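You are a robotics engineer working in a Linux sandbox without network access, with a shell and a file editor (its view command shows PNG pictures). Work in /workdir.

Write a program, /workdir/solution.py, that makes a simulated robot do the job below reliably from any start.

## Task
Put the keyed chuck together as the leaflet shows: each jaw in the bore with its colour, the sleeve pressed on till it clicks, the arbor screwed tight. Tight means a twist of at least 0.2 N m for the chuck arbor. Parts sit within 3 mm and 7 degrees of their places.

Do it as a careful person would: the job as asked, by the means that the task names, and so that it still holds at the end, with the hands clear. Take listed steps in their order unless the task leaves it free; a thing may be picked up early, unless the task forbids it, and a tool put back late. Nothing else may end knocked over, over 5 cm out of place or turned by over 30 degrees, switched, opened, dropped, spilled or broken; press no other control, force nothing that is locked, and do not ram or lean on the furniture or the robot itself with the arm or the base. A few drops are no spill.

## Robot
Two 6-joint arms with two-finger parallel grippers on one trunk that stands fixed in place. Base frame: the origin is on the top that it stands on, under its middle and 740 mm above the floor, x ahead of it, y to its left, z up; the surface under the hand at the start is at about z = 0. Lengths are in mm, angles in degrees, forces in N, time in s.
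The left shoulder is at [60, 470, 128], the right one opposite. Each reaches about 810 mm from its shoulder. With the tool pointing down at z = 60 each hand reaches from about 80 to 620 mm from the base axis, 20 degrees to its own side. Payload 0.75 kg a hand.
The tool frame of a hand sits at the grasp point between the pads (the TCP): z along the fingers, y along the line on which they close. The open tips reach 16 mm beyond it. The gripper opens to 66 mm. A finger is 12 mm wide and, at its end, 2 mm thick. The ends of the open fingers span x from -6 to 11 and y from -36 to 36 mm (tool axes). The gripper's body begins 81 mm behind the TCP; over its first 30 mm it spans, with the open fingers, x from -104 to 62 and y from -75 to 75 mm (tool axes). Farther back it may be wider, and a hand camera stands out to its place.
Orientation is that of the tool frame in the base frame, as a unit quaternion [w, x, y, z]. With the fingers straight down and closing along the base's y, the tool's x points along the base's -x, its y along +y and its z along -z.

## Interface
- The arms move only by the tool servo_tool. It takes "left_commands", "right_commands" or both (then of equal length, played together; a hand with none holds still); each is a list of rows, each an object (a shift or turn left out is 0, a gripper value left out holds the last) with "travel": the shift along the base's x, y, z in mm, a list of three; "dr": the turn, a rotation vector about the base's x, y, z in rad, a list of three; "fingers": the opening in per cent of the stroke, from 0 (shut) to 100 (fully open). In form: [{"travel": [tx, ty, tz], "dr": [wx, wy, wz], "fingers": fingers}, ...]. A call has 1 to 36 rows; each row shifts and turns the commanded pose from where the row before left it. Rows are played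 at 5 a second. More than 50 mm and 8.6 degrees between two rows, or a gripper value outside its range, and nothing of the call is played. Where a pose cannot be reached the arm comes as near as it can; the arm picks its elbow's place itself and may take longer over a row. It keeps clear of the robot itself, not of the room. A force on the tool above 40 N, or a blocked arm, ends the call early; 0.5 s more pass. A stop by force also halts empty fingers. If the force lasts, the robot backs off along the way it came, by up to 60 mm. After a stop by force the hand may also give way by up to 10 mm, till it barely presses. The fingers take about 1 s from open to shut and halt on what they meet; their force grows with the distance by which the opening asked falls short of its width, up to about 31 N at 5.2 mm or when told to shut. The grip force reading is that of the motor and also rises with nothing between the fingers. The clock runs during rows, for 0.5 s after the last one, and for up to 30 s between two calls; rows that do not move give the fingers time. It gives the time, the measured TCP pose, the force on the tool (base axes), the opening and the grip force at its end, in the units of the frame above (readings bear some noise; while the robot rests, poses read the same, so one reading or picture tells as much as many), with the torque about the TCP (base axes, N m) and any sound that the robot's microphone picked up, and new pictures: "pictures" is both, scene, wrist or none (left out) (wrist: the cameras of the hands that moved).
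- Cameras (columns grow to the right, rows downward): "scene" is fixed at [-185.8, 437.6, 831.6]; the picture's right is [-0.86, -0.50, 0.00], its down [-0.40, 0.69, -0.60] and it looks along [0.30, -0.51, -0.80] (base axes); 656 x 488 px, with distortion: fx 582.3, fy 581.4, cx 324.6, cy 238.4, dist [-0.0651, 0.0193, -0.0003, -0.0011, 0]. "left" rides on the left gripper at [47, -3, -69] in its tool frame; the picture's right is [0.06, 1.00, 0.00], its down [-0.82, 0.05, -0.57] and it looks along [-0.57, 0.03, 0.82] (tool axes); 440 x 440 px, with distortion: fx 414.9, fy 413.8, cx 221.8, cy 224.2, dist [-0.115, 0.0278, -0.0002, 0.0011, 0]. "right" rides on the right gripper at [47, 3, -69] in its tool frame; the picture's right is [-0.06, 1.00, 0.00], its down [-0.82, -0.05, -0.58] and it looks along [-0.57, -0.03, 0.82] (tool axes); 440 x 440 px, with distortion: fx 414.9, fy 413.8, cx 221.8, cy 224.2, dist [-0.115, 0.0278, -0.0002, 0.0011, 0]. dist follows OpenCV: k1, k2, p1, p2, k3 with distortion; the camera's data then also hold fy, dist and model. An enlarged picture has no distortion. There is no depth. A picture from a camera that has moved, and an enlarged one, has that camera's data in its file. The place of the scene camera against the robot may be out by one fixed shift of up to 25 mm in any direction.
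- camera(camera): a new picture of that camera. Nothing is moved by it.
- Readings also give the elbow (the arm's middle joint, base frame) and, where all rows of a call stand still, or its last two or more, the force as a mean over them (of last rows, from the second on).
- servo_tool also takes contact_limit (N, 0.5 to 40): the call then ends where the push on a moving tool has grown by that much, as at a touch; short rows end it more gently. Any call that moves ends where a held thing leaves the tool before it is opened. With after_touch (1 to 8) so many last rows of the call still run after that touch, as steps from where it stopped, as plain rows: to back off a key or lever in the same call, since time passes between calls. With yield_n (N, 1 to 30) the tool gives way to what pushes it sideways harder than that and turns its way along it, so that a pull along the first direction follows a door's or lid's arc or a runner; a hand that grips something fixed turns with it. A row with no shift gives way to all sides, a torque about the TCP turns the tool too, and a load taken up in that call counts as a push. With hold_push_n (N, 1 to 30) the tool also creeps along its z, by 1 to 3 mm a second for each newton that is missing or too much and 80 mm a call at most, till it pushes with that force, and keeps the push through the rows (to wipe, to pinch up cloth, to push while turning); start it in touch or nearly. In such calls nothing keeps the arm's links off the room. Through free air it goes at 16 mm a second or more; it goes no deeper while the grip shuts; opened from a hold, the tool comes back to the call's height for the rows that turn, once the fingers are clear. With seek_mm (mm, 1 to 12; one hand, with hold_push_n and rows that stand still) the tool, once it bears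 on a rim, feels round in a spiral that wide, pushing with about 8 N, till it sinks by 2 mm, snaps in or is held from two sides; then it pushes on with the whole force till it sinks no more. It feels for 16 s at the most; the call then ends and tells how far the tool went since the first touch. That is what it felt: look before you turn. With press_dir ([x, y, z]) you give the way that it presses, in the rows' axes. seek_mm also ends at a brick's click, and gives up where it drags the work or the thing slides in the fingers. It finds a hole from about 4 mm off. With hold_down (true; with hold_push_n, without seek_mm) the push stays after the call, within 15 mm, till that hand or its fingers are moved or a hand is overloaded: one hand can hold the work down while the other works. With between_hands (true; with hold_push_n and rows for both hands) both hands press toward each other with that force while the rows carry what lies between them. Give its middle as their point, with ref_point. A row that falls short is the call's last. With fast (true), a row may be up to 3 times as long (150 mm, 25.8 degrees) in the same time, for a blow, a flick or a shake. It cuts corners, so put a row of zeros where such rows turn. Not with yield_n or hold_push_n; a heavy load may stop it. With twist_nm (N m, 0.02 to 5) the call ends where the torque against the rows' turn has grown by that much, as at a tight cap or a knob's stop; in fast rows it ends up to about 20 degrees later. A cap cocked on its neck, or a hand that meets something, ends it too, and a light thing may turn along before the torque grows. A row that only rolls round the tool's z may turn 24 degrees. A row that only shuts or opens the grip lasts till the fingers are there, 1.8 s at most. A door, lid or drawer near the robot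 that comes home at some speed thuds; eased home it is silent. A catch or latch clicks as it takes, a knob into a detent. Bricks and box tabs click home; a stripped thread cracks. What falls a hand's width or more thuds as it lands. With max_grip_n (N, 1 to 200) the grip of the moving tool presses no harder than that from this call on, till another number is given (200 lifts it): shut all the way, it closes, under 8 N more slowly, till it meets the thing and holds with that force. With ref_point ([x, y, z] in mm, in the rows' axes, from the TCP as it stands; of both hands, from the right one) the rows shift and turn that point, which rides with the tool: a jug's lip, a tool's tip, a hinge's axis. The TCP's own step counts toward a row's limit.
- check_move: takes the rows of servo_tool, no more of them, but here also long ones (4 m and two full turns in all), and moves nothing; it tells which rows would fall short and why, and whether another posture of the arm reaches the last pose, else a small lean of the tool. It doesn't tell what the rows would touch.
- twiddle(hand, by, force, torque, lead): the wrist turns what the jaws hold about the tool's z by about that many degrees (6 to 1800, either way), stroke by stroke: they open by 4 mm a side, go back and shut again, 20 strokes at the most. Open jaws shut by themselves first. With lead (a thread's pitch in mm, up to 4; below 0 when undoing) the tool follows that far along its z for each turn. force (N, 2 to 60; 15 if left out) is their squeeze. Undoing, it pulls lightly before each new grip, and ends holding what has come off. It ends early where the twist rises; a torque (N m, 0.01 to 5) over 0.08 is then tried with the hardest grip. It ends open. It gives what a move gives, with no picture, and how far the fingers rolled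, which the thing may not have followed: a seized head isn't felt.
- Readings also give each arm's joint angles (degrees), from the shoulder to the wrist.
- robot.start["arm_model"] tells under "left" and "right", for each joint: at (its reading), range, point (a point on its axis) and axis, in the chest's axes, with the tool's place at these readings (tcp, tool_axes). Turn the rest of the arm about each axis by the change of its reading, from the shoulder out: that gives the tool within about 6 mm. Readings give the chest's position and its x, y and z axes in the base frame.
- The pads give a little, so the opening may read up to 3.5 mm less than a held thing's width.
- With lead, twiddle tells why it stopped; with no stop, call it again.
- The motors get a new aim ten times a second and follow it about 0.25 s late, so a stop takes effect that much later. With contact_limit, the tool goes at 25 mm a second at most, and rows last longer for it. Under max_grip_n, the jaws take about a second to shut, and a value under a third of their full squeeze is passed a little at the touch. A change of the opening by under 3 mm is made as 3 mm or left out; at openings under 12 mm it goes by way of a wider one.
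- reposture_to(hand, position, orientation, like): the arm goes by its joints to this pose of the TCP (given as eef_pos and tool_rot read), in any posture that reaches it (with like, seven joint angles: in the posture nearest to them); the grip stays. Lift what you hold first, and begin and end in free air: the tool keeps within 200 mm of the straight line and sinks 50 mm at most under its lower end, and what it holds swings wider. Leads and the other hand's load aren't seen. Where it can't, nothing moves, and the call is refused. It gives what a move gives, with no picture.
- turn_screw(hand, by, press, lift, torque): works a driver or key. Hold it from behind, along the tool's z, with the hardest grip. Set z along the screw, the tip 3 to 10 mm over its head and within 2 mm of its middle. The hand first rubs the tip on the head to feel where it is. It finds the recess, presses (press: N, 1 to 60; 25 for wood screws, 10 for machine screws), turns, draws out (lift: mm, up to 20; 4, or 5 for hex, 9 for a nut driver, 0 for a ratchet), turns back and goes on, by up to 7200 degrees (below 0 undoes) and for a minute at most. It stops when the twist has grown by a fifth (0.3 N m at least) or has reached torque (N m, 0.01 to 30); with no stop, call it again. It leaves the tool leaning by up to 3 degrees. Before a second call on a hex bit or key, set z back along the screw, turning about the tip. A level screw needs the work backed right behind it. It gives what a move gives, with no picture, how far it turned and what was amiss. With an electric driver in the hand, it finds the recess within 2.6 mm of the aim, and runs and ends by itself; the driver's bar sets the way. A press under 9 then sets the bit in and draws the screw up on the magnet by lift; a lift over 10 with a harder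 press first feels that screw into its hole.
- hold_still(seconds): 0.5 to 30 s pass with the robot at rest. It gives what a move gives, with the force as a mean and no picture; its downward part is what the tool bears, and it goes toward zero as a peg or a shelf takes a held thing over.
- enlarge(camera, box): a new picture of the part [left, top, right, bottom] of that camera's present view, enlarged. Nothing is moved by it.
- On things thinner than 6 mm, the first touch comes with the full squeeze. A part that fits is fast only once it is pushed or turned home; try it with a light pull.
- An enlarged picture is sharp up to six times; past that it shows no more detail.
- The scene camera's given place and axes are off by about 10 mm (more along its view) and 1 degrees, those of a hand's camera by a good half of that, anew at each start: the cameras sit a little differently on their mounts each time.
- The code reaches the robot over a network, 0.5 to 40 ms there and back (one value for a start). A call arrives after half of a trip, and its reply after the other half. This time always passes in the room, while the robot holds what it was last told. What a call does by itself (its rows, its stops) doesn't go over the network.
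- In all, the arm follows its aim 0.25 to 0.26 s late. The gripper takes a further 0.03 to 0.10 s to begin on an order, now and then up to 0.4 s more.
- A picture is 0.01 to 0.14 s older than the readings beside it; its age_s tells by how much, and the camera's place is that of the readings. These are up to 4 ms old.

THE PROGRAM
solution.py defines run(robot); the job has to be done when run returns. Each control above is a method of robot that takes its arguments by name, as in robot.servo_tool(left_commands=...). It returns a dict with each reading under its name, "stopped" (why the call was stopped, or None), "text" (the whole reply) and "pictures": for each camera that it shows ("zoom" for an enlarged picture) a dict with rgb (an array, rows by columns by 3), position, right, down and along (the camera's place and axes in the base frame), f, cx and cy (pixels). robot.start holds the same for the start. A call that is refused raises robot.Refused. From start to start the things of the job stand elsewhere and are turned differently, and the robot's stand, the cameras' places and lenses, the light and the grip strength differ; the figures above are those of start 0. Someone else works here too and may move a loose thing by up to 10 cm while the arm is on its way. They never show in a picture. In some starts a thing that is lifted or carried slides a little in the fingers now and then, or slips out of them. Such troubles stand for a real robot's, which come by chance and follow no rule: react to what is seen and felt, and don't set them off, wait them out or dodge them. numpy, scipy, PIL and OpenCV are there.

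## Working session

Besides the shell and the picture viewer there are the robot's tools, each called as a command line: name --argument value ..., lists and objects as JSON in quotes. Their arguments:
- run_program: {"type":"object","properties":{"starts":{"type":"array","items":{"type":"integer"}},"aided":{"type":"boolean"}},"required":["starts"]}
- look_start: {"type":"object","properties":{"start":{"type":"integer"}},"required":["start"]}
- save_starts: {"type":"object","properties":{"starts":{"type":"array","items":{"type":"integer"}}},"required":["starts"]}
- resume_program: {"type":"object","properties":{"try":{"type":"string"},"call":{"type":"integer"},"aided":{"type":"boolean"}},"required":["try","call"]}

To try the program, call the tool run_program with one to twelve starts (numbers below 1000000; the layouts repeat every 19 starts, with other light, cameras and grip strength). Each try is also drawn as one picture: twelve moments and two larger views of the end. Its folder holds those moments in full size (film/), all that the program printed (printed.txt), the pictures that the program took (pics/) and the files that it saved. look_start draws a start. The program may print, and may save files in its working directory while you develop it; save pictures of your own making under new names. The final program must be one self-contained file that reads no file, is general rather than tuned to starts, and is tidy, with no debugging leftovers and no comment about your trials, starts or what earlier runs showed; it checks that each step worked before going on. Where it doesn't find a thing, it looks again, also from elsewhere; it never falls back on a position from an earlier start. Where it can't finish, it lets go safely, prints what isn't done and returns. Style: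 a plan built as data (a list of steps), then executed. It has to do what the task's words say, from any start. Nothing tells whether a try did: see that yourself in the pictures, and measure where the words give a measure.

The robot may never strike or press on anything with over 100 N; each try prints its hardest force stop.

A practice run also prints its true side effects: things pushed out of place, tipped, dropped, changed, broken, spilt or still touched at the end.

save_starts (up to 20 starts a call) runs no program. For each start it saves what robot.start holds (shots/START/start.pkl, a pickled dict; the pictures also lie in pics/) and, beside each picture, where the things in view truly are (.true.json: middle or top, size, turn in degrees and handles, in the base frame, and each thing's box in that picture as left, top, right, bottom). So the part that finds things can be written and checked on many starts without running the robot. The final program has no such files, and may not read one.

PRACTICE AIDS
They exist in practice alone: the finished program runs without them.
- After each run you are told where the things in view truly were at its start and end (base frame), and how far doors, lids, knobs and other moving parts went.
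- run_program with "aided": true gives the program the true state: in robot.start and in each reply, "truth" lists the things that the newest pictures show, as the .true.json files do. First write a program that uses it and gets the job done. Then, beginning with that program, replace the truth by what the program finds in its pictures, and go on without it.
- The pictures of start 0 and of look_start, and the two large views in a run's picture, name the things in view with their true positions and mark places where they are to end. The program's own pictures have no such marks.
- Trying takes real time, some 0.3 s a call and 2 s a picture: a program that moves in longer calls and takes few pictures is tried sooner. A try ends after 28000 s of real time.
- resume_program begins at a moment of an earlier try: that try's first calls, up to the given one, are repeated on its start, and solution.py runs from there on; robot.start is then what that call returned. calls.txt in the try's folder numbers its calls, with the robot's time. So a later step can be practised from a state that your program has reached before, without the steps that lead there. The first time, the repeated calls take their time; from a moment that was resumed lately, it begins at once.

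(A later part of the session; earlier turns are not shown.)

```bash
cd /workdir && cat src/c_vision.py src/d_model.py
```

```text
# ---------------------------------------------------------------- pictures


def sample(image, uv):
    uv = np.asarray(uv, np.float32)
    flat = uv.reshape(-1, uv.shape[-2], 2)
    out = cv2.remap(image, flat[..., 0], flat[..., 1], cv2.INTER_LINEAR, borderMode=cv2.BORDER_REPLICATE)
    return out.reshape(uv.shape[:-1] + image.shape[2:])


def ramp(value, low, high):
    return np.clip((value - low) / (high - low), 0, 1)


def facing(tone, blur):
    """For eight directions, how clearly an edge lies across it within about `blur` pixels."""
    tone = cv2.GaussianBlur(tone, (0, 0), max(.5, blur / 4))
    gx, gy = (cv2.Sobel(tone, -1, *order) / 8 for order in ((1, 0), (0, 1)))
    xx, xy, yy = (gx * gx).sum(2), (gx * gy).sum(2), (gy * gy).sum(2)
    slopes = [np.sqrt(np.abs(xx * c * c + 2 * xy * c * s + yy * s * s))
              for c, s in np.float32([(np.cos(a), np.sin(a)) for a in np.arange(8) * np.pi / 8])]
    disc, maps = cv2.getStructuringElement(cv2.MORPH_ELLIPSE, (2 * int(blur / 2) + 1,) * 2), []
    for k, across in enumerate(slopes):
        clear = np.clip((across - 1.5 * slopes[k - 4] - .004) / (across + .02), 0, 1)
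        maps.append(cv2.GaussianBlur(cv2.dilate(clear, disc), (0, 0), max(.4, blur / 3)))
    return np.array(maps) - .7 * np.mean(maps, 0)


def direction_bins(normal):
    return np.int32(np.round(np.arctan2(normal[..., 1], normal[..., 0]) / (np.pi / 8))) % 8


class View:
    """One picture with its lens, the camera's pose, and the (shape, pose) pairs that the hand puts in front of it."""

    def __init__(self, picture, pose):
        self.rgb, self.pose, self.covers = np.asarray(picture['rgb']), pose, []
        self.size = np.array(self.rgb.shape[1::-1])
        self.focal = np.array([picture['f'], picture.get('fy', picture['f'])])
        self.centre = np.array([picture['cx'], picture['cy']])
        self.dist = np.array(picture.get('dist', [0] * 5), float)
        self.tone = cv2.GaussianBlur(np.log(self.rgb.astype(np.float32) + 25), (0, 0), .7)

    def paints(self):
        """For each paint, how much each pixel looks like it (up to 1; below 0 for a wrong colour)."""
        red, green, blue = self.tone.transpose(2, 0, 1)
        warm, gold = red - green, green - blue
        plain = (np.abs(warm) < .12) & (np.abs(gold + .03) < .14) & (self.rgb.max(2) < 245) & (green > 4.5)
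        warm, gold = (chroma - np.float32(np.median(np.r_[chroma[plain], np.zeros(2000)])) for chroma in (warm, gold))
        hues = {'red': ramp(warm - np.abs(gold), .1, .28), 'yellow': ramp(gold - 1.2 * np.abs(warm - .05), .28, .48),
                'blue': ramp(-warm - gold, .2, .36) * ramp(blue, 4.4, 4.7)}
        return {**{name: 2 * hue - sum(hues.values()) for name, hue in hues.items()},
                'grey': ramp(np.abs(warm + gold - .05), .38, .24), 'dark': ramp(green, 4.9, 4.5)}

    def facing(self):
        return facing(self.tone, 3)

    def finger_edges(self):
        fingers, grip = self.covers[0]
        return self.project(apply(grip, fingers.curves[:, :3]))

    def project(self, points):
        points = (points - self.pose[:3, 3]) @ self.pose[:3, :3]
        x = np.clip(points[..., :2] / np.maximum(points[..., 2:], 1), -1.5, 1.5)
        k1, k2, p1, p2, _ = self.dist
        a, b = x[..., :1], x[..., 1:]
        r2 = a * a + b * b
        x = x * (1 + k1 * r2 + k2 * r2 ** 2) + np.concatenate(
            [2 * p1 * a * b + p2 * (r2 + 2 * a * a), p1 * (r2 + 2 * b * b) + 2 * p2 * a * b], -1)
        return x * self.focal + self.centre

    def ray(self, uv):
        x = cv2.undistortPoints(np.reshape((uv - self.centre) / self.focal, (1, 1, 2)), np.eye(3), self.dist)
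        return self.pose[:3, :3] @ unit(np.r_[x.ravel(), 1])

    def at_height(self, uv, z):
        way = self.ray(uv)
        return self.pose[:3, 3] + way * (z - self.pose[2, 3]) / min(way[2], -.05)

    def blobs(self, paint, least, most):
        count, _, stats, centres = cv2.connectedComponentsWithStats(np.uint8(self.paints[paint] > .5))
        return [centres[k] for k in range(1, count) if least <= stats[k, cv2.CC_STAT_AREA] <= most]

    def holds(self, uv, margin=3):
        return ((uv > margin) & (uv < self.size - 1 - margin)).all(-1)

    def shows(self, points, covers):
        seen = self.holds(self.project(points)) & (points[:, 2] > -3)
        for shape, pose in [*covers, *self.covers]:
            back = inv(pose)
            seen[seen] = ~shape.hides(apply(back, points[seen]), apply(back, self.pose[:3, 3]))
        return seen

    def outline(self, shape, pose, covers=()):
        """The shape's edges that this picture should show; covers are (shape, pose) pairs that may hide it."""
        edges = shape.edges(apply(inv(pose), self.pose[:3, 3]))
        return edges[self.shows(apply(pose, edges[:, :3]), [(shape, pose), *covers])]

    def normals(self, edges, pose):
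        edges = placed(pose, edges)
        uv = self.project(edges[:, :3])
        along = unit(self.project(edges[:, :3] + .01 * edges[:, 3:]) - uv)
        return uv, np.c_[-along[:, 1], along[:, 0]]

    def nearest_edges(self, uv, normal, reach):
        """Offset along each normal to the likeliest edge within reach pixels, and that edge's contrast."""
        steps = np.arange(-reach - 1, reach + 1.01, .5)
        grid = uv[:, None] + normal[:, None] * steps[:, None]
        along = np.c_[normal[:, 1], -normal[:, 0]][:, None]
        tone = sum(sample(self.tone, grid + k * along) for k in (-2, -1, 0, 1, 2)) / 5
        slope = norm(tone[:, 2:] - tone[:, :-2], axis=2)
        a, b, c, steps = slope[:, :-2], slope[:, 1:-1], slope[:, 2:], steps[2:-2]
        merit = np.sqrt(np.minimum(b, .4)) * (b >= a) * (b >= c) * np.exp(-1.5 * (steps / reach) ** 2)
        best = np.arange(len(uv)), merit.argmax(1)
        fine = .25 * (a[best] - c[best]) / np.minimum(a[best] - 2 * b[best] + c[best], -1e-6)
        return steps[best[1]] + np.clip(fine, -.5, .5), b[best] * (merit[best] > 0)

    def pull(self, edges, pose, reach):
        """Normal equations for the step (in the shape's frame) that lays its edges on the picture's."""
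        if len(edges) < 4:
            return np.zeros((6, 6)), np.zeros(6)
        uv, normal = self.normals(edges, pose)
        offset, contrast = self.nearest_edges(uv, normal, reach)
        points = apply(pose, edges[:, :3])
        slope = np.stack([((self.project(points + .01 * axis) - uv) * normal).sum(1) / .01 for axis in pose[:3, :3].T], 1)
        jacobian = np.c_[np.cross(edges[:, :3], slope), slope]
        weight = ramp(contrast, .02, .06) / (1 + (3 * offset / reach) ** 2) / reach ** 2
        return jacobian.T * weight @ jacobian, jacobian.T * weight @ offset

    def slide(self, shape, pose, pixels, covers=(), scales=(1,)):
        """The pose, shifted across and along the view, whose edges fit best."""
        edges, eye = self.outline(shape, pose, covers), self.pose[:3, 3]
        maps = np.pad(self.facing, ((0, 0), (pixels,) * 2, (pixels,) * 2))
        sight, best = apply(pose, shape.middle) - eye, (0, pose)
        for scale in scales:
            trial = shift(sight * (scale - 1)) @ pose
            uv, normal = self.normals(edges, trial)
            inside = self.holds(uv, 0)
            score = np.zeros((2 * pixels + 1,) * 2, np.float32)
            for (u, v), k in zip(np.int32(uv[inside] + .5), direction_bins(normal[inside])):
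                score += maps[k, v:v + 2 * pixels + 1, u:u + 2 * pixels + 1]
            if score.max() > best[0]:
                move = np.array(np.unravel_index(score.argmax(), score.shape))[::-1] - pixels
                way, level = self.ray(self.project(eye + sight) + move), self.pose[:3, 2]
                best = score.max(), shift((way * (sight @ level) / (way @ level) - sight) * scale) @ trial
        return best[1]

    def agreement(self, edges, pose):
        """For each edge, how well the picture shows it just there and in that direction (0 to 1)."""
        if not len(edges):
            return np.zeros(0)
        uv, normal = self.normals(edges, pose)
        offset, contrast = self.nearest_edges(uv, normal, 3)
        there, along = uv + normal * offset[:, None], np.c_[normal[:, 1], -normal[:, 0]]
        across, lengthwise = (norm(sample(self.tone, there + way) - sample(self.tone, there - way), axis=1) for way in (normal, along))
        return ramp(contrast, .02, .05) * np.exp(-(offset / 1.4) ** 2) * ramp(lengthwise / (across + 1e-6), 1, .4)

    def painted(self, shape, pose, covers=()):
        """For each visible point of the skin, how well it has its paint."""
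        marks = [np.zeros(0)]
        for paint, points in shape.skin.items():
            points = apply(pose, points)
            points = points[self.shows(points, [(shape, pose), *covers])]
            if len(points):
                marks.append(sample(self.paints[paint], self.project(points)))
        return np.concatenate(marks)


Match = collections.namedtuple('Match', 'pose share paint count information')


def stiffness(shape, pose, spread, axes=np.eye(3)):
    """The weight matrix of a doubt (degrees, mm; one or three of each, along the axes) about a shape's middle."""
    carry = np.kron(np.eye(2), axes.T @ pose[:3, :3]) @ np.block([[np.eye(3), np.zeros((3, 3))], [np.cross(shape.middle, np.eye(3)), np.eye(3)]])
    return carry.T / np.r_[np.radians(spread[0]) * np.ones(3), spread[1] * np.ones(3)] ** 2 @ carry


def fit(views, shape, pose, spread, covers=(), reaches=(8, 5, 3, 2), axes=np.eye(3), slop=(.15, .5), guess=None):
    """Lays a shape's edges on those of the pictures, each of which may be off by the slop.

    The Match tells the share of the visible edges and of the paint that the pictures bear out.
    """
    prior, tie, believed = stiffness(shape, pose, spread, axes), stiffness(shape, pose, slop), pose
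    pose, own = pose if guess is None else guess, np.zeros((len(views), 6))
    for i, reach in enumerate(reaches):
        if i % 2 == 0:
            outlines = [view.outline(shape, pose, covers) for view in views]
        for _ in range(3):
            terms = [view.pull(edges, pose @ motion(step), reach) for view, edges, step in zip(views, outlines, own)]
            terms = [(h, g + h @ step, inv(h + tie)) for (h, g), step in zip(terms, own)]
            common = np.linalg.solve(prior + sum(tie @ soft @ h for h, _, soft in terms),
                                     sum(tie @ soft @ g for _, g, soft in terms) - prior @ step_of(inv(believed) @ pose))
            pose, own = pose @ motion(common), [soft @ (g - h @ common) for h, g, soft in terms]
    marks = np.concatenate([view.agreement(edges, pose @ motion(step)) for view, edges, step in zip(views, outlines, own)])
    paint = np.concatenate([view.painted(shape, pose @ motion(step), covers) for view, step in zip(views, own)])
    return Match(pose, marks.sum() / (len(marks) + 4), (paint.sum() + .5) / (len(paint) + 1), len(marks), sum(h for h, _, _ in terms))


class Chart:
    """The edges and paints of several pictures from above, drawn level by level on a grid over the table.

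    The edges of `known` things are left out.
    """
    BORDER, LEVEL = 60, 3

    def __init__(self, views, box, cell, known=()):
        self.views, self.cell, self.levels = views, cell, {}
        self.grid = np.stack(np.meshgrid(np.arange(box[0], box[1], cell), np.arange(box[2], box[3], cell)), -1)
        self.clear, self.kept = [], np.ones(self.grid.shape[:2], np.float32)
        for view in views:
            pixels = lattice(*[np.arange(2, view.size[0], 8)] * 2)[:, ::-1]
            far = view.pose[:3, 3] + 150 * unit(np.c_[(pixels - view.centre) / view.focal, np.ones(len(pixels))]) @ view.pose[:3, :3].T
            hidden = np.zeros(len(far), bool)
            for shape, pose in view.covers:
                hidden |= shape.hides(apply(inv(pose), far), apply(inv(pose), view.pose[:3, 3]))
            hidden = cv2.dilate(np.float32(hidden).reshape(int(np.sqrt(len(far))), -1), np.ones((3, 3)))
            clear = cv2.resize(1 - hidden, tuple(view.size))
            for shape, pose in known:
                points = apply(pose, shape.curves[:, :3])
                for top, foot in zip(*(np.int32(view.project(points - drop * Z)) for drop in (0, 9))):
                    cv2.line(clear, tuple(top), tuple(foot), 0, 8)
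            self.clear.append(clear)

    def level(self, index):
        if index not in self.levels:
            points = np.dstack([self.grid, np.full(self.grid.shape[:2], index * self.LEVEL)])
            total, count = 0, 0
            for view, clear in zip(self.views, self.clear):
                uv = view.project(points)
                seen = sample(clear, uv) * view.holds(uv)
                maps = [*facing(sample(view.tone, uv), 2), *(sample(paint, uv) for paint in view.paints.values())]
                total, count = total + np.array(maps) * seen, count + seen
            self.levels[index] = np.pad(np.float32(total / (count + .25)) * self.kept, ((0, 0), (self.BORDER,) * 2, (self.BORDER,) * 2))
        return self.levels[index]

    def forget(self, points):
        """Blanks the chart around some points."""
        for u, v in np.int32((points[:, :2] - self.grid[0, 0]) / self.cell):
            cv2.circle(self.kept, (int(u), int(v)), int(6 / self.cell), 0, -1)
        for level in self.levels.values():
            level *= np.pad(self.kept, self.BORDER)

    def score(self, shape, pose):
        """How well the shape fits at each cell, with its middle there and its turn and height as in the pose."""
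        pose = shift(*-apply(pose, shape.middle)[:2], 0) @ pose
        eye, (rows, columns) = apply(inv(pose), 350 * Z), self.grid.shape[:2]
        edges = np.vstack([shape.edges(eye), shape.grain])
        edges = placed(pose, edges[~shape.hides(edges[:, :3], eye)])
        edges = edges[np.abs(edges[:, 5]) < .85]
        edges = edges[::1 + len(edges) // 110]
        bins = direction_bins(np.c_[-edges[:, 4], edges[:, 3]])
        weights = (np.abs(wrap(bins[:, None] - bins, 8)) < 1.5).sum(1) ** -.7
        layers = [(edges[:, :3], bins, weights / weights.sum() * len(edges) / (len(edges) + 15))]
        for paint, points in shape.skin.items():
            points = apply(pose, points[~shape.hides(points, eye)])
            weight = (.15 if paint in ('grey', 'dark') else .5) / (len(points) + 1)
            layers.append((points, itertools.repeat(8 + list(self.views[0].paints).index(paint)), itertools.repeat(weight)))
        score = np.zeros((rows, columns), np.float32)
        for points, channels, weights in layers:
            for (u, v, k), channel, weight in zip(np.int32(np.round(points / (self.cell, self.cell, self.LEVEL))), channels, weights):
                score += float(weight) * self.level(k)[channel, self.BORDER + v:, self.BORDER + u:][:rows, :columns]
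        return score

    def peaks(self, shape, groups, places, each, allowed=True):
        """The best places for a shape that may lie in any of the poses, shifted over the table.

        For each place, it lists one pose from each of the groups that fit best there.
        """
        scores = [np.array([self.score(shape, pose) * allowed for pose in poses], np.float16) for poses in groups]
        best, found = np.max([score.max(0) for score in scores], 0), []
        while len(found) < places and best.max() > 0:
            distance, guesses = norm(self.grid - self.grid.reshape(-1, 2)[best.argmax()], axis=2), []
            for poses, score in zip(groups, scores):
                near = score[:, distance < 14]
                k, cell = np.unravel_index(near.argmax(), near.shape)
                guesses.append((near.max(), shift(*self.grid[distance < 14][cell] - apply(poses[k], shape.middle)[:2], 0) @ poses[k]))
            found.append([pose for _, pose in sorted(guesses, key=lambda guess: -guess[0])[:each]])
            best[distance < 24] = 0
        return found


# ---------------------------------------------------------------- the arms' kinematics and their calibration

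SIDES = {'left': 1, 'right': -1}
UPPER_ARM, FOREARM, HAND = np.array([60., 0, 300]), 300., 199.7
JOINT_LOW, JOINT_HIGH = np.array([-30, -95, 28, -100, 15, -165]), np.array([74.5, 66, 160, 100, 121, 165])
MASSES = [(1, 1., (15, 0, 190)), (2, .5, (0, 0, 100)), (2, .5, (0, 0, 260)), (4, .4, (0, 0, 40)), (5, .7, (-10, 0, 110))]


def shoulder(side):
    return np.array([60., 470 * side, 128])


def chain(side, q):
    """The tool pose at these joint angles, with each joint's frame and axis."""
    axes = [-side * Z, Y, Y, -side * Z, Y, -side * Z]
    links = [shoulder(side), (0, 0, 0), UPPER_ARM, Z * FOREARM, (0, 0, 0), (0, 0, 0)]
    frames, pose = [], np.eye(4)
    for axis, link, value in zip(axes, links, q):
        pose = pose @ frame(rotation(np.radians(value) * axis), link)
        frames.append(pose)
    return pose @ shift(Z * HAND), np.array(frames), np.array([f[:3, :3] @ axis for f, axis in zip(frames, axes)])


def joints_for(side, poses):
    """Joint angles for one tool pose or a stack of them."""
    wrist = poses[..., :3, 3] - HAND * poses[..., :3, 2] - shoulder(side)
    swing, span, upper = np.arctan2(wrist[..., 1], wrist[..., 0]), norm(wrist, axis=-1), norm(UPPER_ARM)
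    lean = np.arccos(wrist[..., 2] / span)
    first, second = (np.arccos(np.clip((a * a + span * span - b * b) / (2 * a * span), -1, 1)) for a, b in ((upper, FOREARM), (FOREARM, upper)))
    first, second = lean - first - np.arctan2(*UPPER_ARM[::2]), lean + second
    c, s, cf, sf = np.cos(swing), np.sin(swing), np.cos(second), np.sin(second)
    forearm = np.stack([np.stack(row, -1) for row in ((c * cf, s * cf, -sf), (-s, c, 0 * c), (c * sf, s * sf, cf))], -2)
    m = forearm @ poses[..., :3, :3]
    twist, roll = np.arctan2(m[..., 1, 2], m[..., 0, 2]), np.arctan2(m[..., 2, 1], -m[..., 2, 0])
    return np.degrees(np.stack([-side * swing, first, second - first, -side * twist, np.arccos(m[..., 2, 2]), -side * roll], -1))


def joint_margin(q):
    return np.minimum(q - JOINT_LOW, JOINT_HIGH - q).min(-1)


def weight_torques(side, q):
    """The torque of the arm's own weight on each joint, in N m."""
    _, frames, axes = chain(side, q)
    torques = np.zeros(6)
    for link, mass, place in MASSES:
        levers = apply(frames[link], place) - frames[:link + 1, :3, 3]
        torques[:link + 1] += (np.cross(levers, -Z * mass * 9.81e-3) * axes[:link + 1]).sum(1)
    return torques


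def twists(pose, axes, points):
    """Steps of a pose, in its own frame, per degree about each of the axes."""
    return np.radians(np.c_[axes @ pose[:3, :3], np.cross(axes, pose[:3, 3] - points) @ pose[:3, :3]]).T


class ArmModel:
    """Where an arm's camera truly is for given joint readings.

    Its 30 numbers, six of each: joint offsets, joint gains, sag per N m, the base's error and the camera mount's error.
    """
    SPREAD = np.array([[3] * 6, [.6] * 6, [.01, .1, .15, .6, .5, .3], [.2, .2, .2, 1.5, 1.5, 1.5], [.6, .6, .6, 5, 5, 5]]).ravel()
    MIDDLE, SCALE = np.array([62, 10, 90, 20, 88, 20]), np.r_[[np.radians(1)] * 3, 1, 1, 1]

    def __init__(self, side, mount):
        self.side, self.mount, self.errors = side, mount, np.zeros((5, 6))

    def causes(self, q):
        return np.array([np.ones(6), np.radians(q - self.MIDDLE), weight_torques(self.side, q) - (0, 7, 4.8, 0, 0, 0)])

    def base(self):
        return shift(shoulder(self.side)) @ motion(self.errors[3] * self.SCALE) @ shift(-shoulder(self.side))

    def lens(self):
        return self.mount @ motion(self.errors[4] * self.SCALE)

    def camera(self, q, slopes=False):
        causes = self.causes(q)
        tool, frames, axes = chain(self.side, q + (causes * self.errors[:3]).sum(0))
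        camera = tool @ self.lens()
        if not slopes:
            return self.base() @ camera
        joints, slide = twists(camera, axes, frames[:, :3, 3]), np.r_[np.zeros((3, 3)), camera[:3, :3].T]
        return self.base() @ camera, np.hstack(
            [*(joints * cause for cause in causes), twists(camera, np.eye(3), shoulder(self.side)), slide, np.diag(self.SCALE)])

    def readings(self, camera, exact=True):
        """The joint readings that put the camera at a pose; for a stack of poses, to within half a degree."""
        true = joints_for(self.side, inv(self.base()) @ camera @ inv(self.lens()))
        q = true - self.errors[0] - self.errors[1] * np.radians(true - self.MIDDLE)
        return true - (self.causes(q) * self.errors[:3]).sum(0) if exact else q


Sighting = collections.namedtuple('Sighting', 'hand q place seen weight')


class Calibration:
    """Fits both arms' models, and the places of things that stand flat on the table, to all sightings of them."""
    JITTER = np.r_[[np.radians(.12)] * 3, .3, .3, .3]

    def __init__(self, models):
        self.models, self.places, self.sightings, self.doubt = models, [], [], None

    def new_place(self, pose):
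        self.places.append(np.array([*pose[:2, 3], heading(pose[:3, 0])]))
        return len(self.places) - 1

    def pose(self, place):
        x, y, yaw = self.places[place]
        return shift(x, y, 0) @ turn(Z, yaw)

    def sighting(self, view, match, place):
        seen = inv(view.pose) @ match.pose
        rot, at = seen[:3, :3], seen[:3, 3]
        carry = np.block([[rot, np.zeros((3, 3))], [np.cross(at, rot.T).T, rot]])
        doubt = carry @ inv(match.information / 6 + np.diag([10, 10, 10, 1e-3, 1e-3, 1e-3])) @ carry.T + np.diag(self.JITTER ** 2)
        return Sighting(view.hand.name, view.q, place, seen, np.linalg.cholesky(inv(doubt)).T)

    def misfit(self, sighting):
        """A sighting's weighted error, its slopes, and the numbers of the state that they belong to."""
        camera, slopes = self.models[sighting.hand].camera(sighting.q, True)
        pose = self.pose(sighting.place)
        moves = np.c_[np.r_[np.zeros((3, 2)), camera[:2, :3].T], twists(camera, Z[None], pose[:3, 3])]
        index = np.r_[30 * list(self.models).index(sighting.hand) + np.arange(30), 60 + 3 * sighting.place + np.arange(3)]
        return sighting.weight @ step_of(inv(camera) @ pose @ inv(sighting.seen)), sighting.weight @ np.c_[-slopes, moves], index

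    def surprise(self, sighting):
        """By how many standard deviations a new sighting differs from what is expected."""
        error, slopes, index = self.misfit(sighting)
        return np.sqrt(error @ np.linalg.solve(slopes @ self.doubt[np.ix_(index, index)] @ slopes.T + np.eye(6), error))

    def strain(self, hand):
        """How far, in standard deviations all told, an arm's model and its sightings are from what is to be expected."""
        misfits = [self.misfit(sighting)[0] for sighting in self.sightings if sighting.hand == hand]
        return norm(np.concatenate([self.models[hand].errors.ravel() / ArmModel.SPREAD, *misfits]))

    def add(self, sighting):
        self.sightings.append(sighting)
        self.solve()

    def solve(self):
        hands = list(self.models)
        for _ in range(3):
            state = np.concatenate([self.models[hand].errors.ravel() for hand in hands] + self.places)
            prior = np.r_[np.tile(ArmModel.SPREAD, 2) ** -2., np.zeros(3 * len(self.places))]
            normal, push = np.diag(prior + 1e-6), -prior * state
            for sighting in self.sightings:
                error, slopes, index = self.misfit(sighting)
                trust = 1 / np.sqrt(1 + error @ error / 16)
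                normal[np.ix_(index, index)] += trust * slopes.T @ slopes
                push[index] -= trust * slopes.T @ error
            self.doubt = inv(normal)
            state = state + self.doubt @ push
            for i, hand in enumerate(hands):
                self.models[hand].errors = state[30 * i:30 * i + 30].reshape(5, 6)
            self.places = list(state[60:].reshape(-1, 3))
```

```bash
cd /workdir && cat src/e_find.py src/f_hand.py
```

```text
# ---------------------------------------------------------------- finding things in pictures


def quality(match):
    return match.share * (.55 + .45 * match.paint)


def find_fingers(pictures, mount, width):
    """The camera's pose in the frame of the grip, from pictures that all show the same empty fingers."""
    view = View({**pictures[0], 'rgb': np.max([picture['rgb'] for picture in pictures], 0)}, mount)
    fingers = fingers_shape(width)
    pose = view.slide(fingers, np.eye(4), 110, scales=np.arange(.7, 1.35, .012))
    match = fit([view], fingers, shift(pose[:3, 3]), (.7, 8), reaches=(8, 6, 4, 3, 2, 2), slop=(.001, .001))
    return inv(match.pose) @ mount, match.share


def find_body(view, covers=lambda pose: ()):
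    """The chuck body, from any two of the coloured marks on its stand and collar."""
    marks = [(colour, apply(turn(Z, azimuth), radius * X), view.at_height(blob, z) - z * Z)
             for colour, azimuth in BORES.items() for radius, z in ((DOT_RADIUS, STAND_TOP), (22.4, COLLAR))
             for blob in view.blobs(colour, 15, 2500)]
    guesses = []
    for (one, a, seen_a), (other, b, seen_b) in itertools.combinations(marks, 2):
        if one != other and abs(norm(seen_a - seen_b) / norm(a - b) - 1) < .17:
            middle = (seen_a + seen_b) / 2
            middle += (middle + 30 * Z - view.pose[:3, 3]) * (norm(a - b) / norm(seen_a - seen_b) - 1)
            pose = shift(middle) @ turn(Z, heading(seen_b - seen_a) - heading(b - a)) @ shift(-(a + b) / 2)
            guesses.append(fit([view], BODY, pose, (5, 12), covers(pose), (8, 5)))
    guesses = [fit([view], BODY, guess.pose, (5, 12), covers(guess.pose), (10, 7, 5, 3, 2, 2))
               for guess in sorted(guesses, key=quality)[-3:]]
    return max(guesses, key=quality, default=None)


def distinct(view, edges, pose):
    """The edges' pixels and normals, with weights that count edges only once where they crowd or run along a finger."""
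    uv, normal = view.normals(edges, pose)
    crowd = np.exp(-np.sum((uv[:, None] - np.r_[uv, view.finger_edges]) ** 2, axis=2) / 12)
    return uv, normal, 1 / crowd.sum(1)


def evidence(view, shape, hold):
    """How much of a picture speaks for a part being held in this way, less how much speaks against it."""
    pose = view.grip @ hold
    edges, paint = view.outline(shape, pose), view.painted(shape, pose)
    return distinct(view, edges, pose)[2] @ (view.agreement(edges, pose) - .3) + (paint - .6).sum() / 4 if len(edges) else 0


def fit_hold(view, shape, hold, guess=None, spread=((1.5, 4, 1.5), (1.5, 1, 1))):
    match = fit([view], shape, view.grip @ hold, spread, reaches=(6, 4, 3, 2), axes=view.grip[:3, :3], slop=(.01, .05),
                guess=None if guess is None else view.grip @ guess)
    return inv(view.grip) @ match.pose


def find_hold(view, shape, hold, site):
    """The likeliest pose of a held part that may have slid, or pivoted about its site, between the flat pads."""
    slides, guesses = lattice(np.arange(-14, 14.1, .7), [0], np.arange(-4, 4.)), []
    for pitch, depth in lattice(range(-36, 37, 4), (-4, 4, 12, 20)):
        trial = shift(0, 0, depth) @ turn(Y, pitch, apply(hold, site)) @ hold
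        edges = view.outline(shape, view.grip @ trial)
        if len(edges):
            _, normal, weights = distinct(view, edges, view.grip @ trial)
            uv = view.project(apply(view.grip, apply(trial, edges[:, :3]) + slides[:, None]))
            u, v = np.int32(np.clip(uv + .5, 0, view.size - 1)).T
            score = weights @ (view.facing[direction_bins(normal)[:, None], v, u] - .12)
            guesses.append((score.max(), shift(slides[score.argmax()]) @ trial))
    guesses.sort(key=lambda guess: -guess[0])
    holds = [fit_hold(view, shape, guess, spread=((.3, 6, .3), (3, .5, 3))) for _, guess in guesses[:12]]
    return fit_hold(view, shape, max([hold, *holds], key=functools.partial(evidence, view, shape)))


def split_support(views, poses, covers):
    """How well the pictures show the end faces of two nut halves that lie in these poses."""
    ends, support = half_ends(.7), 0
    for view, pose in itertools.product(views, poses):
        shown = view.shows(apply(pose, ends[:, :3]), [*covers, *((HALF, other) for other in poses)])
        support += (view.agreement(ends[shown], pose) - .2).sum()
    return support


def find_flat(views, shape, box, covers, yaws=range(0, 360, 3)):
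    """A large thing that stands flat on the table."""
    poses = sum(Chart(views, box, 2 + shape.reach / 200).peaks(shape, [[turn(Z, yaw) for yaw in yaws[k::4]] for k in range(4)], 3, 3), [])
    return max((fit(views, shape, pose, ((1, 1, 3), 5), covers, slop=(.7, 3)) for pose in poses), key=quality)


def resting(shape, up, floor=0):
    """The pose in which the shape's own direction `up` points up and its lowest point is on the floor."""
    pose = align(unit(np.array(up, float)), Z)
    return shift(0, 0, floor - apply(pose, shape.points)[:, 2].min()) @ pose


def leaning(tilt, azimuth=0):
    return apply(turn(Z, azimuth) @ turn(Y, tilt), Z)


def ways_to_lie(shape, ways, step):
    """All poses to be searched: each (up, floor) at each turn about the vertical."""
    return [[turn(Z, yaw) @ pose for yaw in range(0, 1 if shape.round and abs(pose[2, 2]) > .999 else 360, step)]
            for pose in (resting(shape, up, floor) for up, floor in ways)]


def find_part(chart, shape, groups, covers, merit, places, each, allowed=True):
    """Matches for a part at different places, the best first."""
    matches = []
    for guesses in chart.peaks(shape, groups, places, each, allowed):
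        middle = apply(guesses[0], shape.middle)
        around = middle + lattice(*[(-14, 14)] * 2, [0])
        views = sorted(chart.views, key=lambda view: norm(view.pose[:3, 3] - middle) - 50 * view.shows(around, []).sum())[:4]
        rough = sorted((fit(views, shape, pose, (12, 5), covers, (5, 3)) for pose in guesses), key=merit, reverse=True)
        matches.append(max((fit(views, shape, match.pose, (12, 5), covers, (4, 3, 2, 2)) for match in rough[:1 + each // 3]), key=merit))
    return sorted(matches, key=merit, reverse=True)


def rests(kind, floors):
    """The ways in which a kind of part comes to rest, as (up, floor)."""
    level, propped = {
        'jaw': ((0, 78, 90, 102), [(leaning(tilt), 0) for tilt in (64, 116)]),
        'half': ((0, 90, 180, 270), [(leaning(tilt, azimuth), 0) for tilt in (20, 38, 160) for azimuth in range(0, 360, 60)]),
        'sleeve': ((0, 90, 180), [(leaning(16), 0)]),
        'ring': ((0, 18), [(Z, 17)]),
        'arbor': ((0, 30, 60, 79, 90, 104), []),
    }[kind]
    return [(leaning(tilt), floor) for tilt in level for floor in floors] + propped


FLOORS = (0, 9, 20)


# ---------------------------------------------------------------- one arm with its gripper and camera

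STROKE = 66
REAR_ROOM = {'left': 190, 'right': 114}
DOWN = frame(np.diag([-1., 1, -1]))


class Trouble(Exception):
    """Something did not go as planned; the step is taken up again from what is seen."""


def read_pose(reply, name):
    w, x, y, z = reply[name + '_tool_rot']
    return frame(Rotation.from_quat([x, y, z, w]).as_matrix(), reply[name + '_eef_pos'])


def camera_pose(picture):
    axes = np.array([picture['right'], picture['down'], picture['along']]).T
    return frame(Rotation.from_matrix(axes).as_matrix(), picture['position'])


class Hand:
    """Works in true poses of the grip, whose frame is tied to the fingertips as the camera sees them.

    A moving joint trails its command by the friction band; `slack` is how far it trails now.
    """
    SPRINGS, BAND = np.radians([260, 260, 300, 55, 55, 30]), np.array([.15, .64, .3, .2, .22, .15])
    SAG = np.array([0, .1, .09, .3, .1, 0])

    def __init__(self, robot, name):
        self.robot, self.name, self.side = robot, name, SIDES[name]
        mount = inv(read_pose(robot.start, name)) @ camera_pose(robot.start['pictures'][name])
        self.model, self.eye = ArmModel(self.side, mount), mount
        self.slack, self.held, self.hold, self.heard, self.balks = np.zeros(6), None, None, '', []
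        self.read(robot.start)

    def read(self, reply):
        self.q = joints_for(self.side, read_pose(reply, self.name))
        self.width, self.reply = reply[self.name + '_width'], reply

    @property
    def pose(self):
        return self.pose_at(self.q)

    def pose_at(self, q):
        return self.model.camera(q) @ inv(self.eye)

    def joints(self, pose):
        return self.model.readings(pose @ self.eye, exact=pose.ndim == 2)

    def margin(self, q):
        """How many degrees keep the joints from their limits, and the upper arm from the wall behind it."""
        rear = -UPPER_ARM[2] * np.sin(np.radians(q[..., :2])).prod(-1)
        return np.minimum(joint_margin(q), (REAR_ROOM[self.name] - rear) / 4)

    def reachable(self, pose):
        """The pose, leant about the fingertips as little as it takes to keep the joints within their ranges."""
        tips = apply(pose, 12 * Z)
        poses = np.array([turn(axis, lean, tips) @ pose for lean in range(9) for axis in (Y, self.side * -X, -Y, self.side * X)])
        return poses[(self.margin(self.joints(poses)) > -.6).argmax()]

    def misgivings(self, q):
        """A cost for joint angles near those at which something went wrong."""
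        return sum(3 * ramp(np.abs(q - balk).max(-1), 22, 6) for balk in self.balks)

    def slopes(self, point):
        """Turn (rad) and shift of a point of the grip, per degree of each joint."""
        _, frames, axes = chain(self.side, self.q)
        return twists(shift(apply(self.pose, point)), axes, frames[:, :3, 3])

    def order(self, q):
        """The tool pose to be commanded for the arm to sag to these joint angles."""
        return chain(self.side, q - self.SAG * weight_torques(self.side, q))[0]

    def send(self, commands, fingers=None, **options):
        """Plays joint commands as rows; tells whether all of them were played."""
        rows, last = [], self.order(self.q + self.slack)
        for command in commands:
            pose = self.order(command)
            distance, degrees = gap(pose, last)
            count = 1 + int(max(distance / 49, degrees / 8.4))
            rows += count * [{'travel': ((pose - last)[:3, 3] / count).tolist(), 'dr': (rotvec(pose @ inv(last)) / count).tolist()}]
            last = pose
        if fingers is not None:
            rows[:1] = [{**(rows[0] if rows else {}), 'fingers': float(np.clip(100 * fingers / STROKE, 0, 100))}]
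        aim = commands[-1] if len(commands) else self.q + self.slack
        for first in range(0, len(rows), 36):
            self.read(self.robot.servo_tool(**{self.name + '_commands': rows[first:first + 36]}, pictures='none', **options))
            self.heard += self.reply['text'].lower()
            if self.reply['stopped'] or 'out of reach' in self.reply['text']:
                self.slack = np.zeros(6)
                return False
        self.slack = aim - self.q
        return True

    def play(self, path, pace=35, touching=False, push=None, **options):
        """Follows joint waypoints at `pace` mm a row, allowing for friction. Unless `touching`, the way is to be free.

        `push` is a (force, point of the grip) that builds up on the way.
        """
        steps, start = [self.q], self.q
        if self.margin(np.array(path)).min() < min(-1.6, self.margin(self.q) - .5):
            raise Trouble('a pose is out of reach')
        for goal in path:
            distance, degrees = gap(chain(self.side, steps[-1])[0], chain(self.side, goal)[0])
            count = 1 + int(max(distance, degrees * 5, np.abs(goal - steps[-1]).max() * 5) / pace)
            steps += list(np.linspace(steps[-1], goal, count + 1)[1:])
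        if pace > 10 and len(steps) > 2:
            steps[-1:] = [goal + share * (steps[-2] - goal) for share in (.4, .12, 0)]
        lead, turned, commands = np.zeros(6), self.q, []
        load = np.zeros(6) if push is None else np.degrees(self.slopes(push[1])[3:].T @ push[0]) / 1000 / self.SPRINGS
        for i, q in enumerate(steps[1:], 1):
            moving = np.abs(q - turned) > .04
            lead, turned = np.where(moving, np.sign(q - turned) * self.BAND, lead), np.where(moving, q, turned)
            commands.append(q + lead + load * i / (len(steps) - 1))
        whole = self.send(commands + commands[-1:] * 2 + [goal + load], **options)
        if not touching:
            if not whole:
                self.balks.append(goal)
                raise Trouble('the %s arm was stopped: %s' % (self.name, self.reply['stopped'] or 'out of reach'))
            self.slack = np.clip(self.slack, -self.BAND, self.BAND) / 2 * (np.abs(self.q - start).max() < 3)
        return whole

    def straight(self, *poses, step=8):
        """Joint waypoints along straight lines from here through the poses."""
        path, last = [], self.pose
        for pose in poses:
            count = 1 + int(max(gap(pose, last)) / step)
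            path += [self.joints(blend(last, pose, k / count)) for k in range(1, count + 1)]
            last = pose
        return path

    def miss(self, pose, point):
        return apply(pose, point) - apply(self.pose, point)

    def settle(self, pose, point=(0, 0, 10), within=.6, tries=9, weights=(1, 1, .5)):
        """Nudges the joints till a point of the grip is where the pose puts it; returns how far off it stays.

        A joint that moves at all slips by a little more or less than asked, so as few are moved as will do.
        A hand that comes no nearer is held up by something, and stops pushing.
        """
        scale, offs, strain = np.r_[np.degrees([.45] * 3), weights], [0, 0], np.zeros(6)
        for left in range(tries, -1, -1):
            error = scale * np.r_[rotvec(pose @ inv(self.pose)), self.miss(pose, point)]
            offs.append(norm(error[3:]))
            if min(offs[-3:]) > max(2.5, .6 * offs[-3]):
                self.slack += strain
                self.relax()
                break
            if not left or offs[-1] < within * (1 if left > 3 else 1.5) and norm(error[:3]) < .75:
                break
            options, slopes = [], scale[:, None] * self.slopes(point)
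            for moved in itertools.islice(itertools.product((0, 1), repeat=6), 1, None):
                some = slopes * moved
                step = np.linalg.solve(some.T @ some + .03 * np.eye(6), some.T @ error)
                options.append((np.sum((error - some @ step) ** 2) + np.sum((.16 * some) ** 2), step.tolist()))
            goal = self.q + min(options)[1]
            self.play([goal], pace=9)
            strain += goal - self.q - self.slack
        return offs[-1]

    def relax(self):
        """Takes off whatever push is left."""
        self.send([self.q])

    def take(self, part, grasp, hold):
        self.held, self.grasp, self.hold, self.first_hold, self.clarity = part, grasp, hold, hold, 0

    def lost_hold(self):
        return self.width < max(self.grasp.width - 5, .8)

    def spread(self, width):
        self.send([], fingers=width, max_grip_n=200)

    def squeeze(self, force):
        self.send([], fingers=0, max_grip_n=force)

    def look(self):
        reply = self.robot.camera(camera=self.name)
        picture, self.heard = reply['pictures'][self.name], self.heard + reply['text'].lower()
        view = View(picture, None)
        view.hand, view.picture, view.width = self, picture, self.width
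        view.q = joints_for(self.side, camera_pose(picture) @ inv(self.model.mount))
        view.load = self.held and (self.held.shape, self.hold)
        return self.place_view(view)

    def place_view(self, view):
        """Sets a view's pose and covers by what is now known of the arm."""
        view.grip = self.pose_at(view.q)
        view.pose, view.covers = view.grip @ self.eye, [(fingers_shape(view.width), view.grip)]
        return view
```

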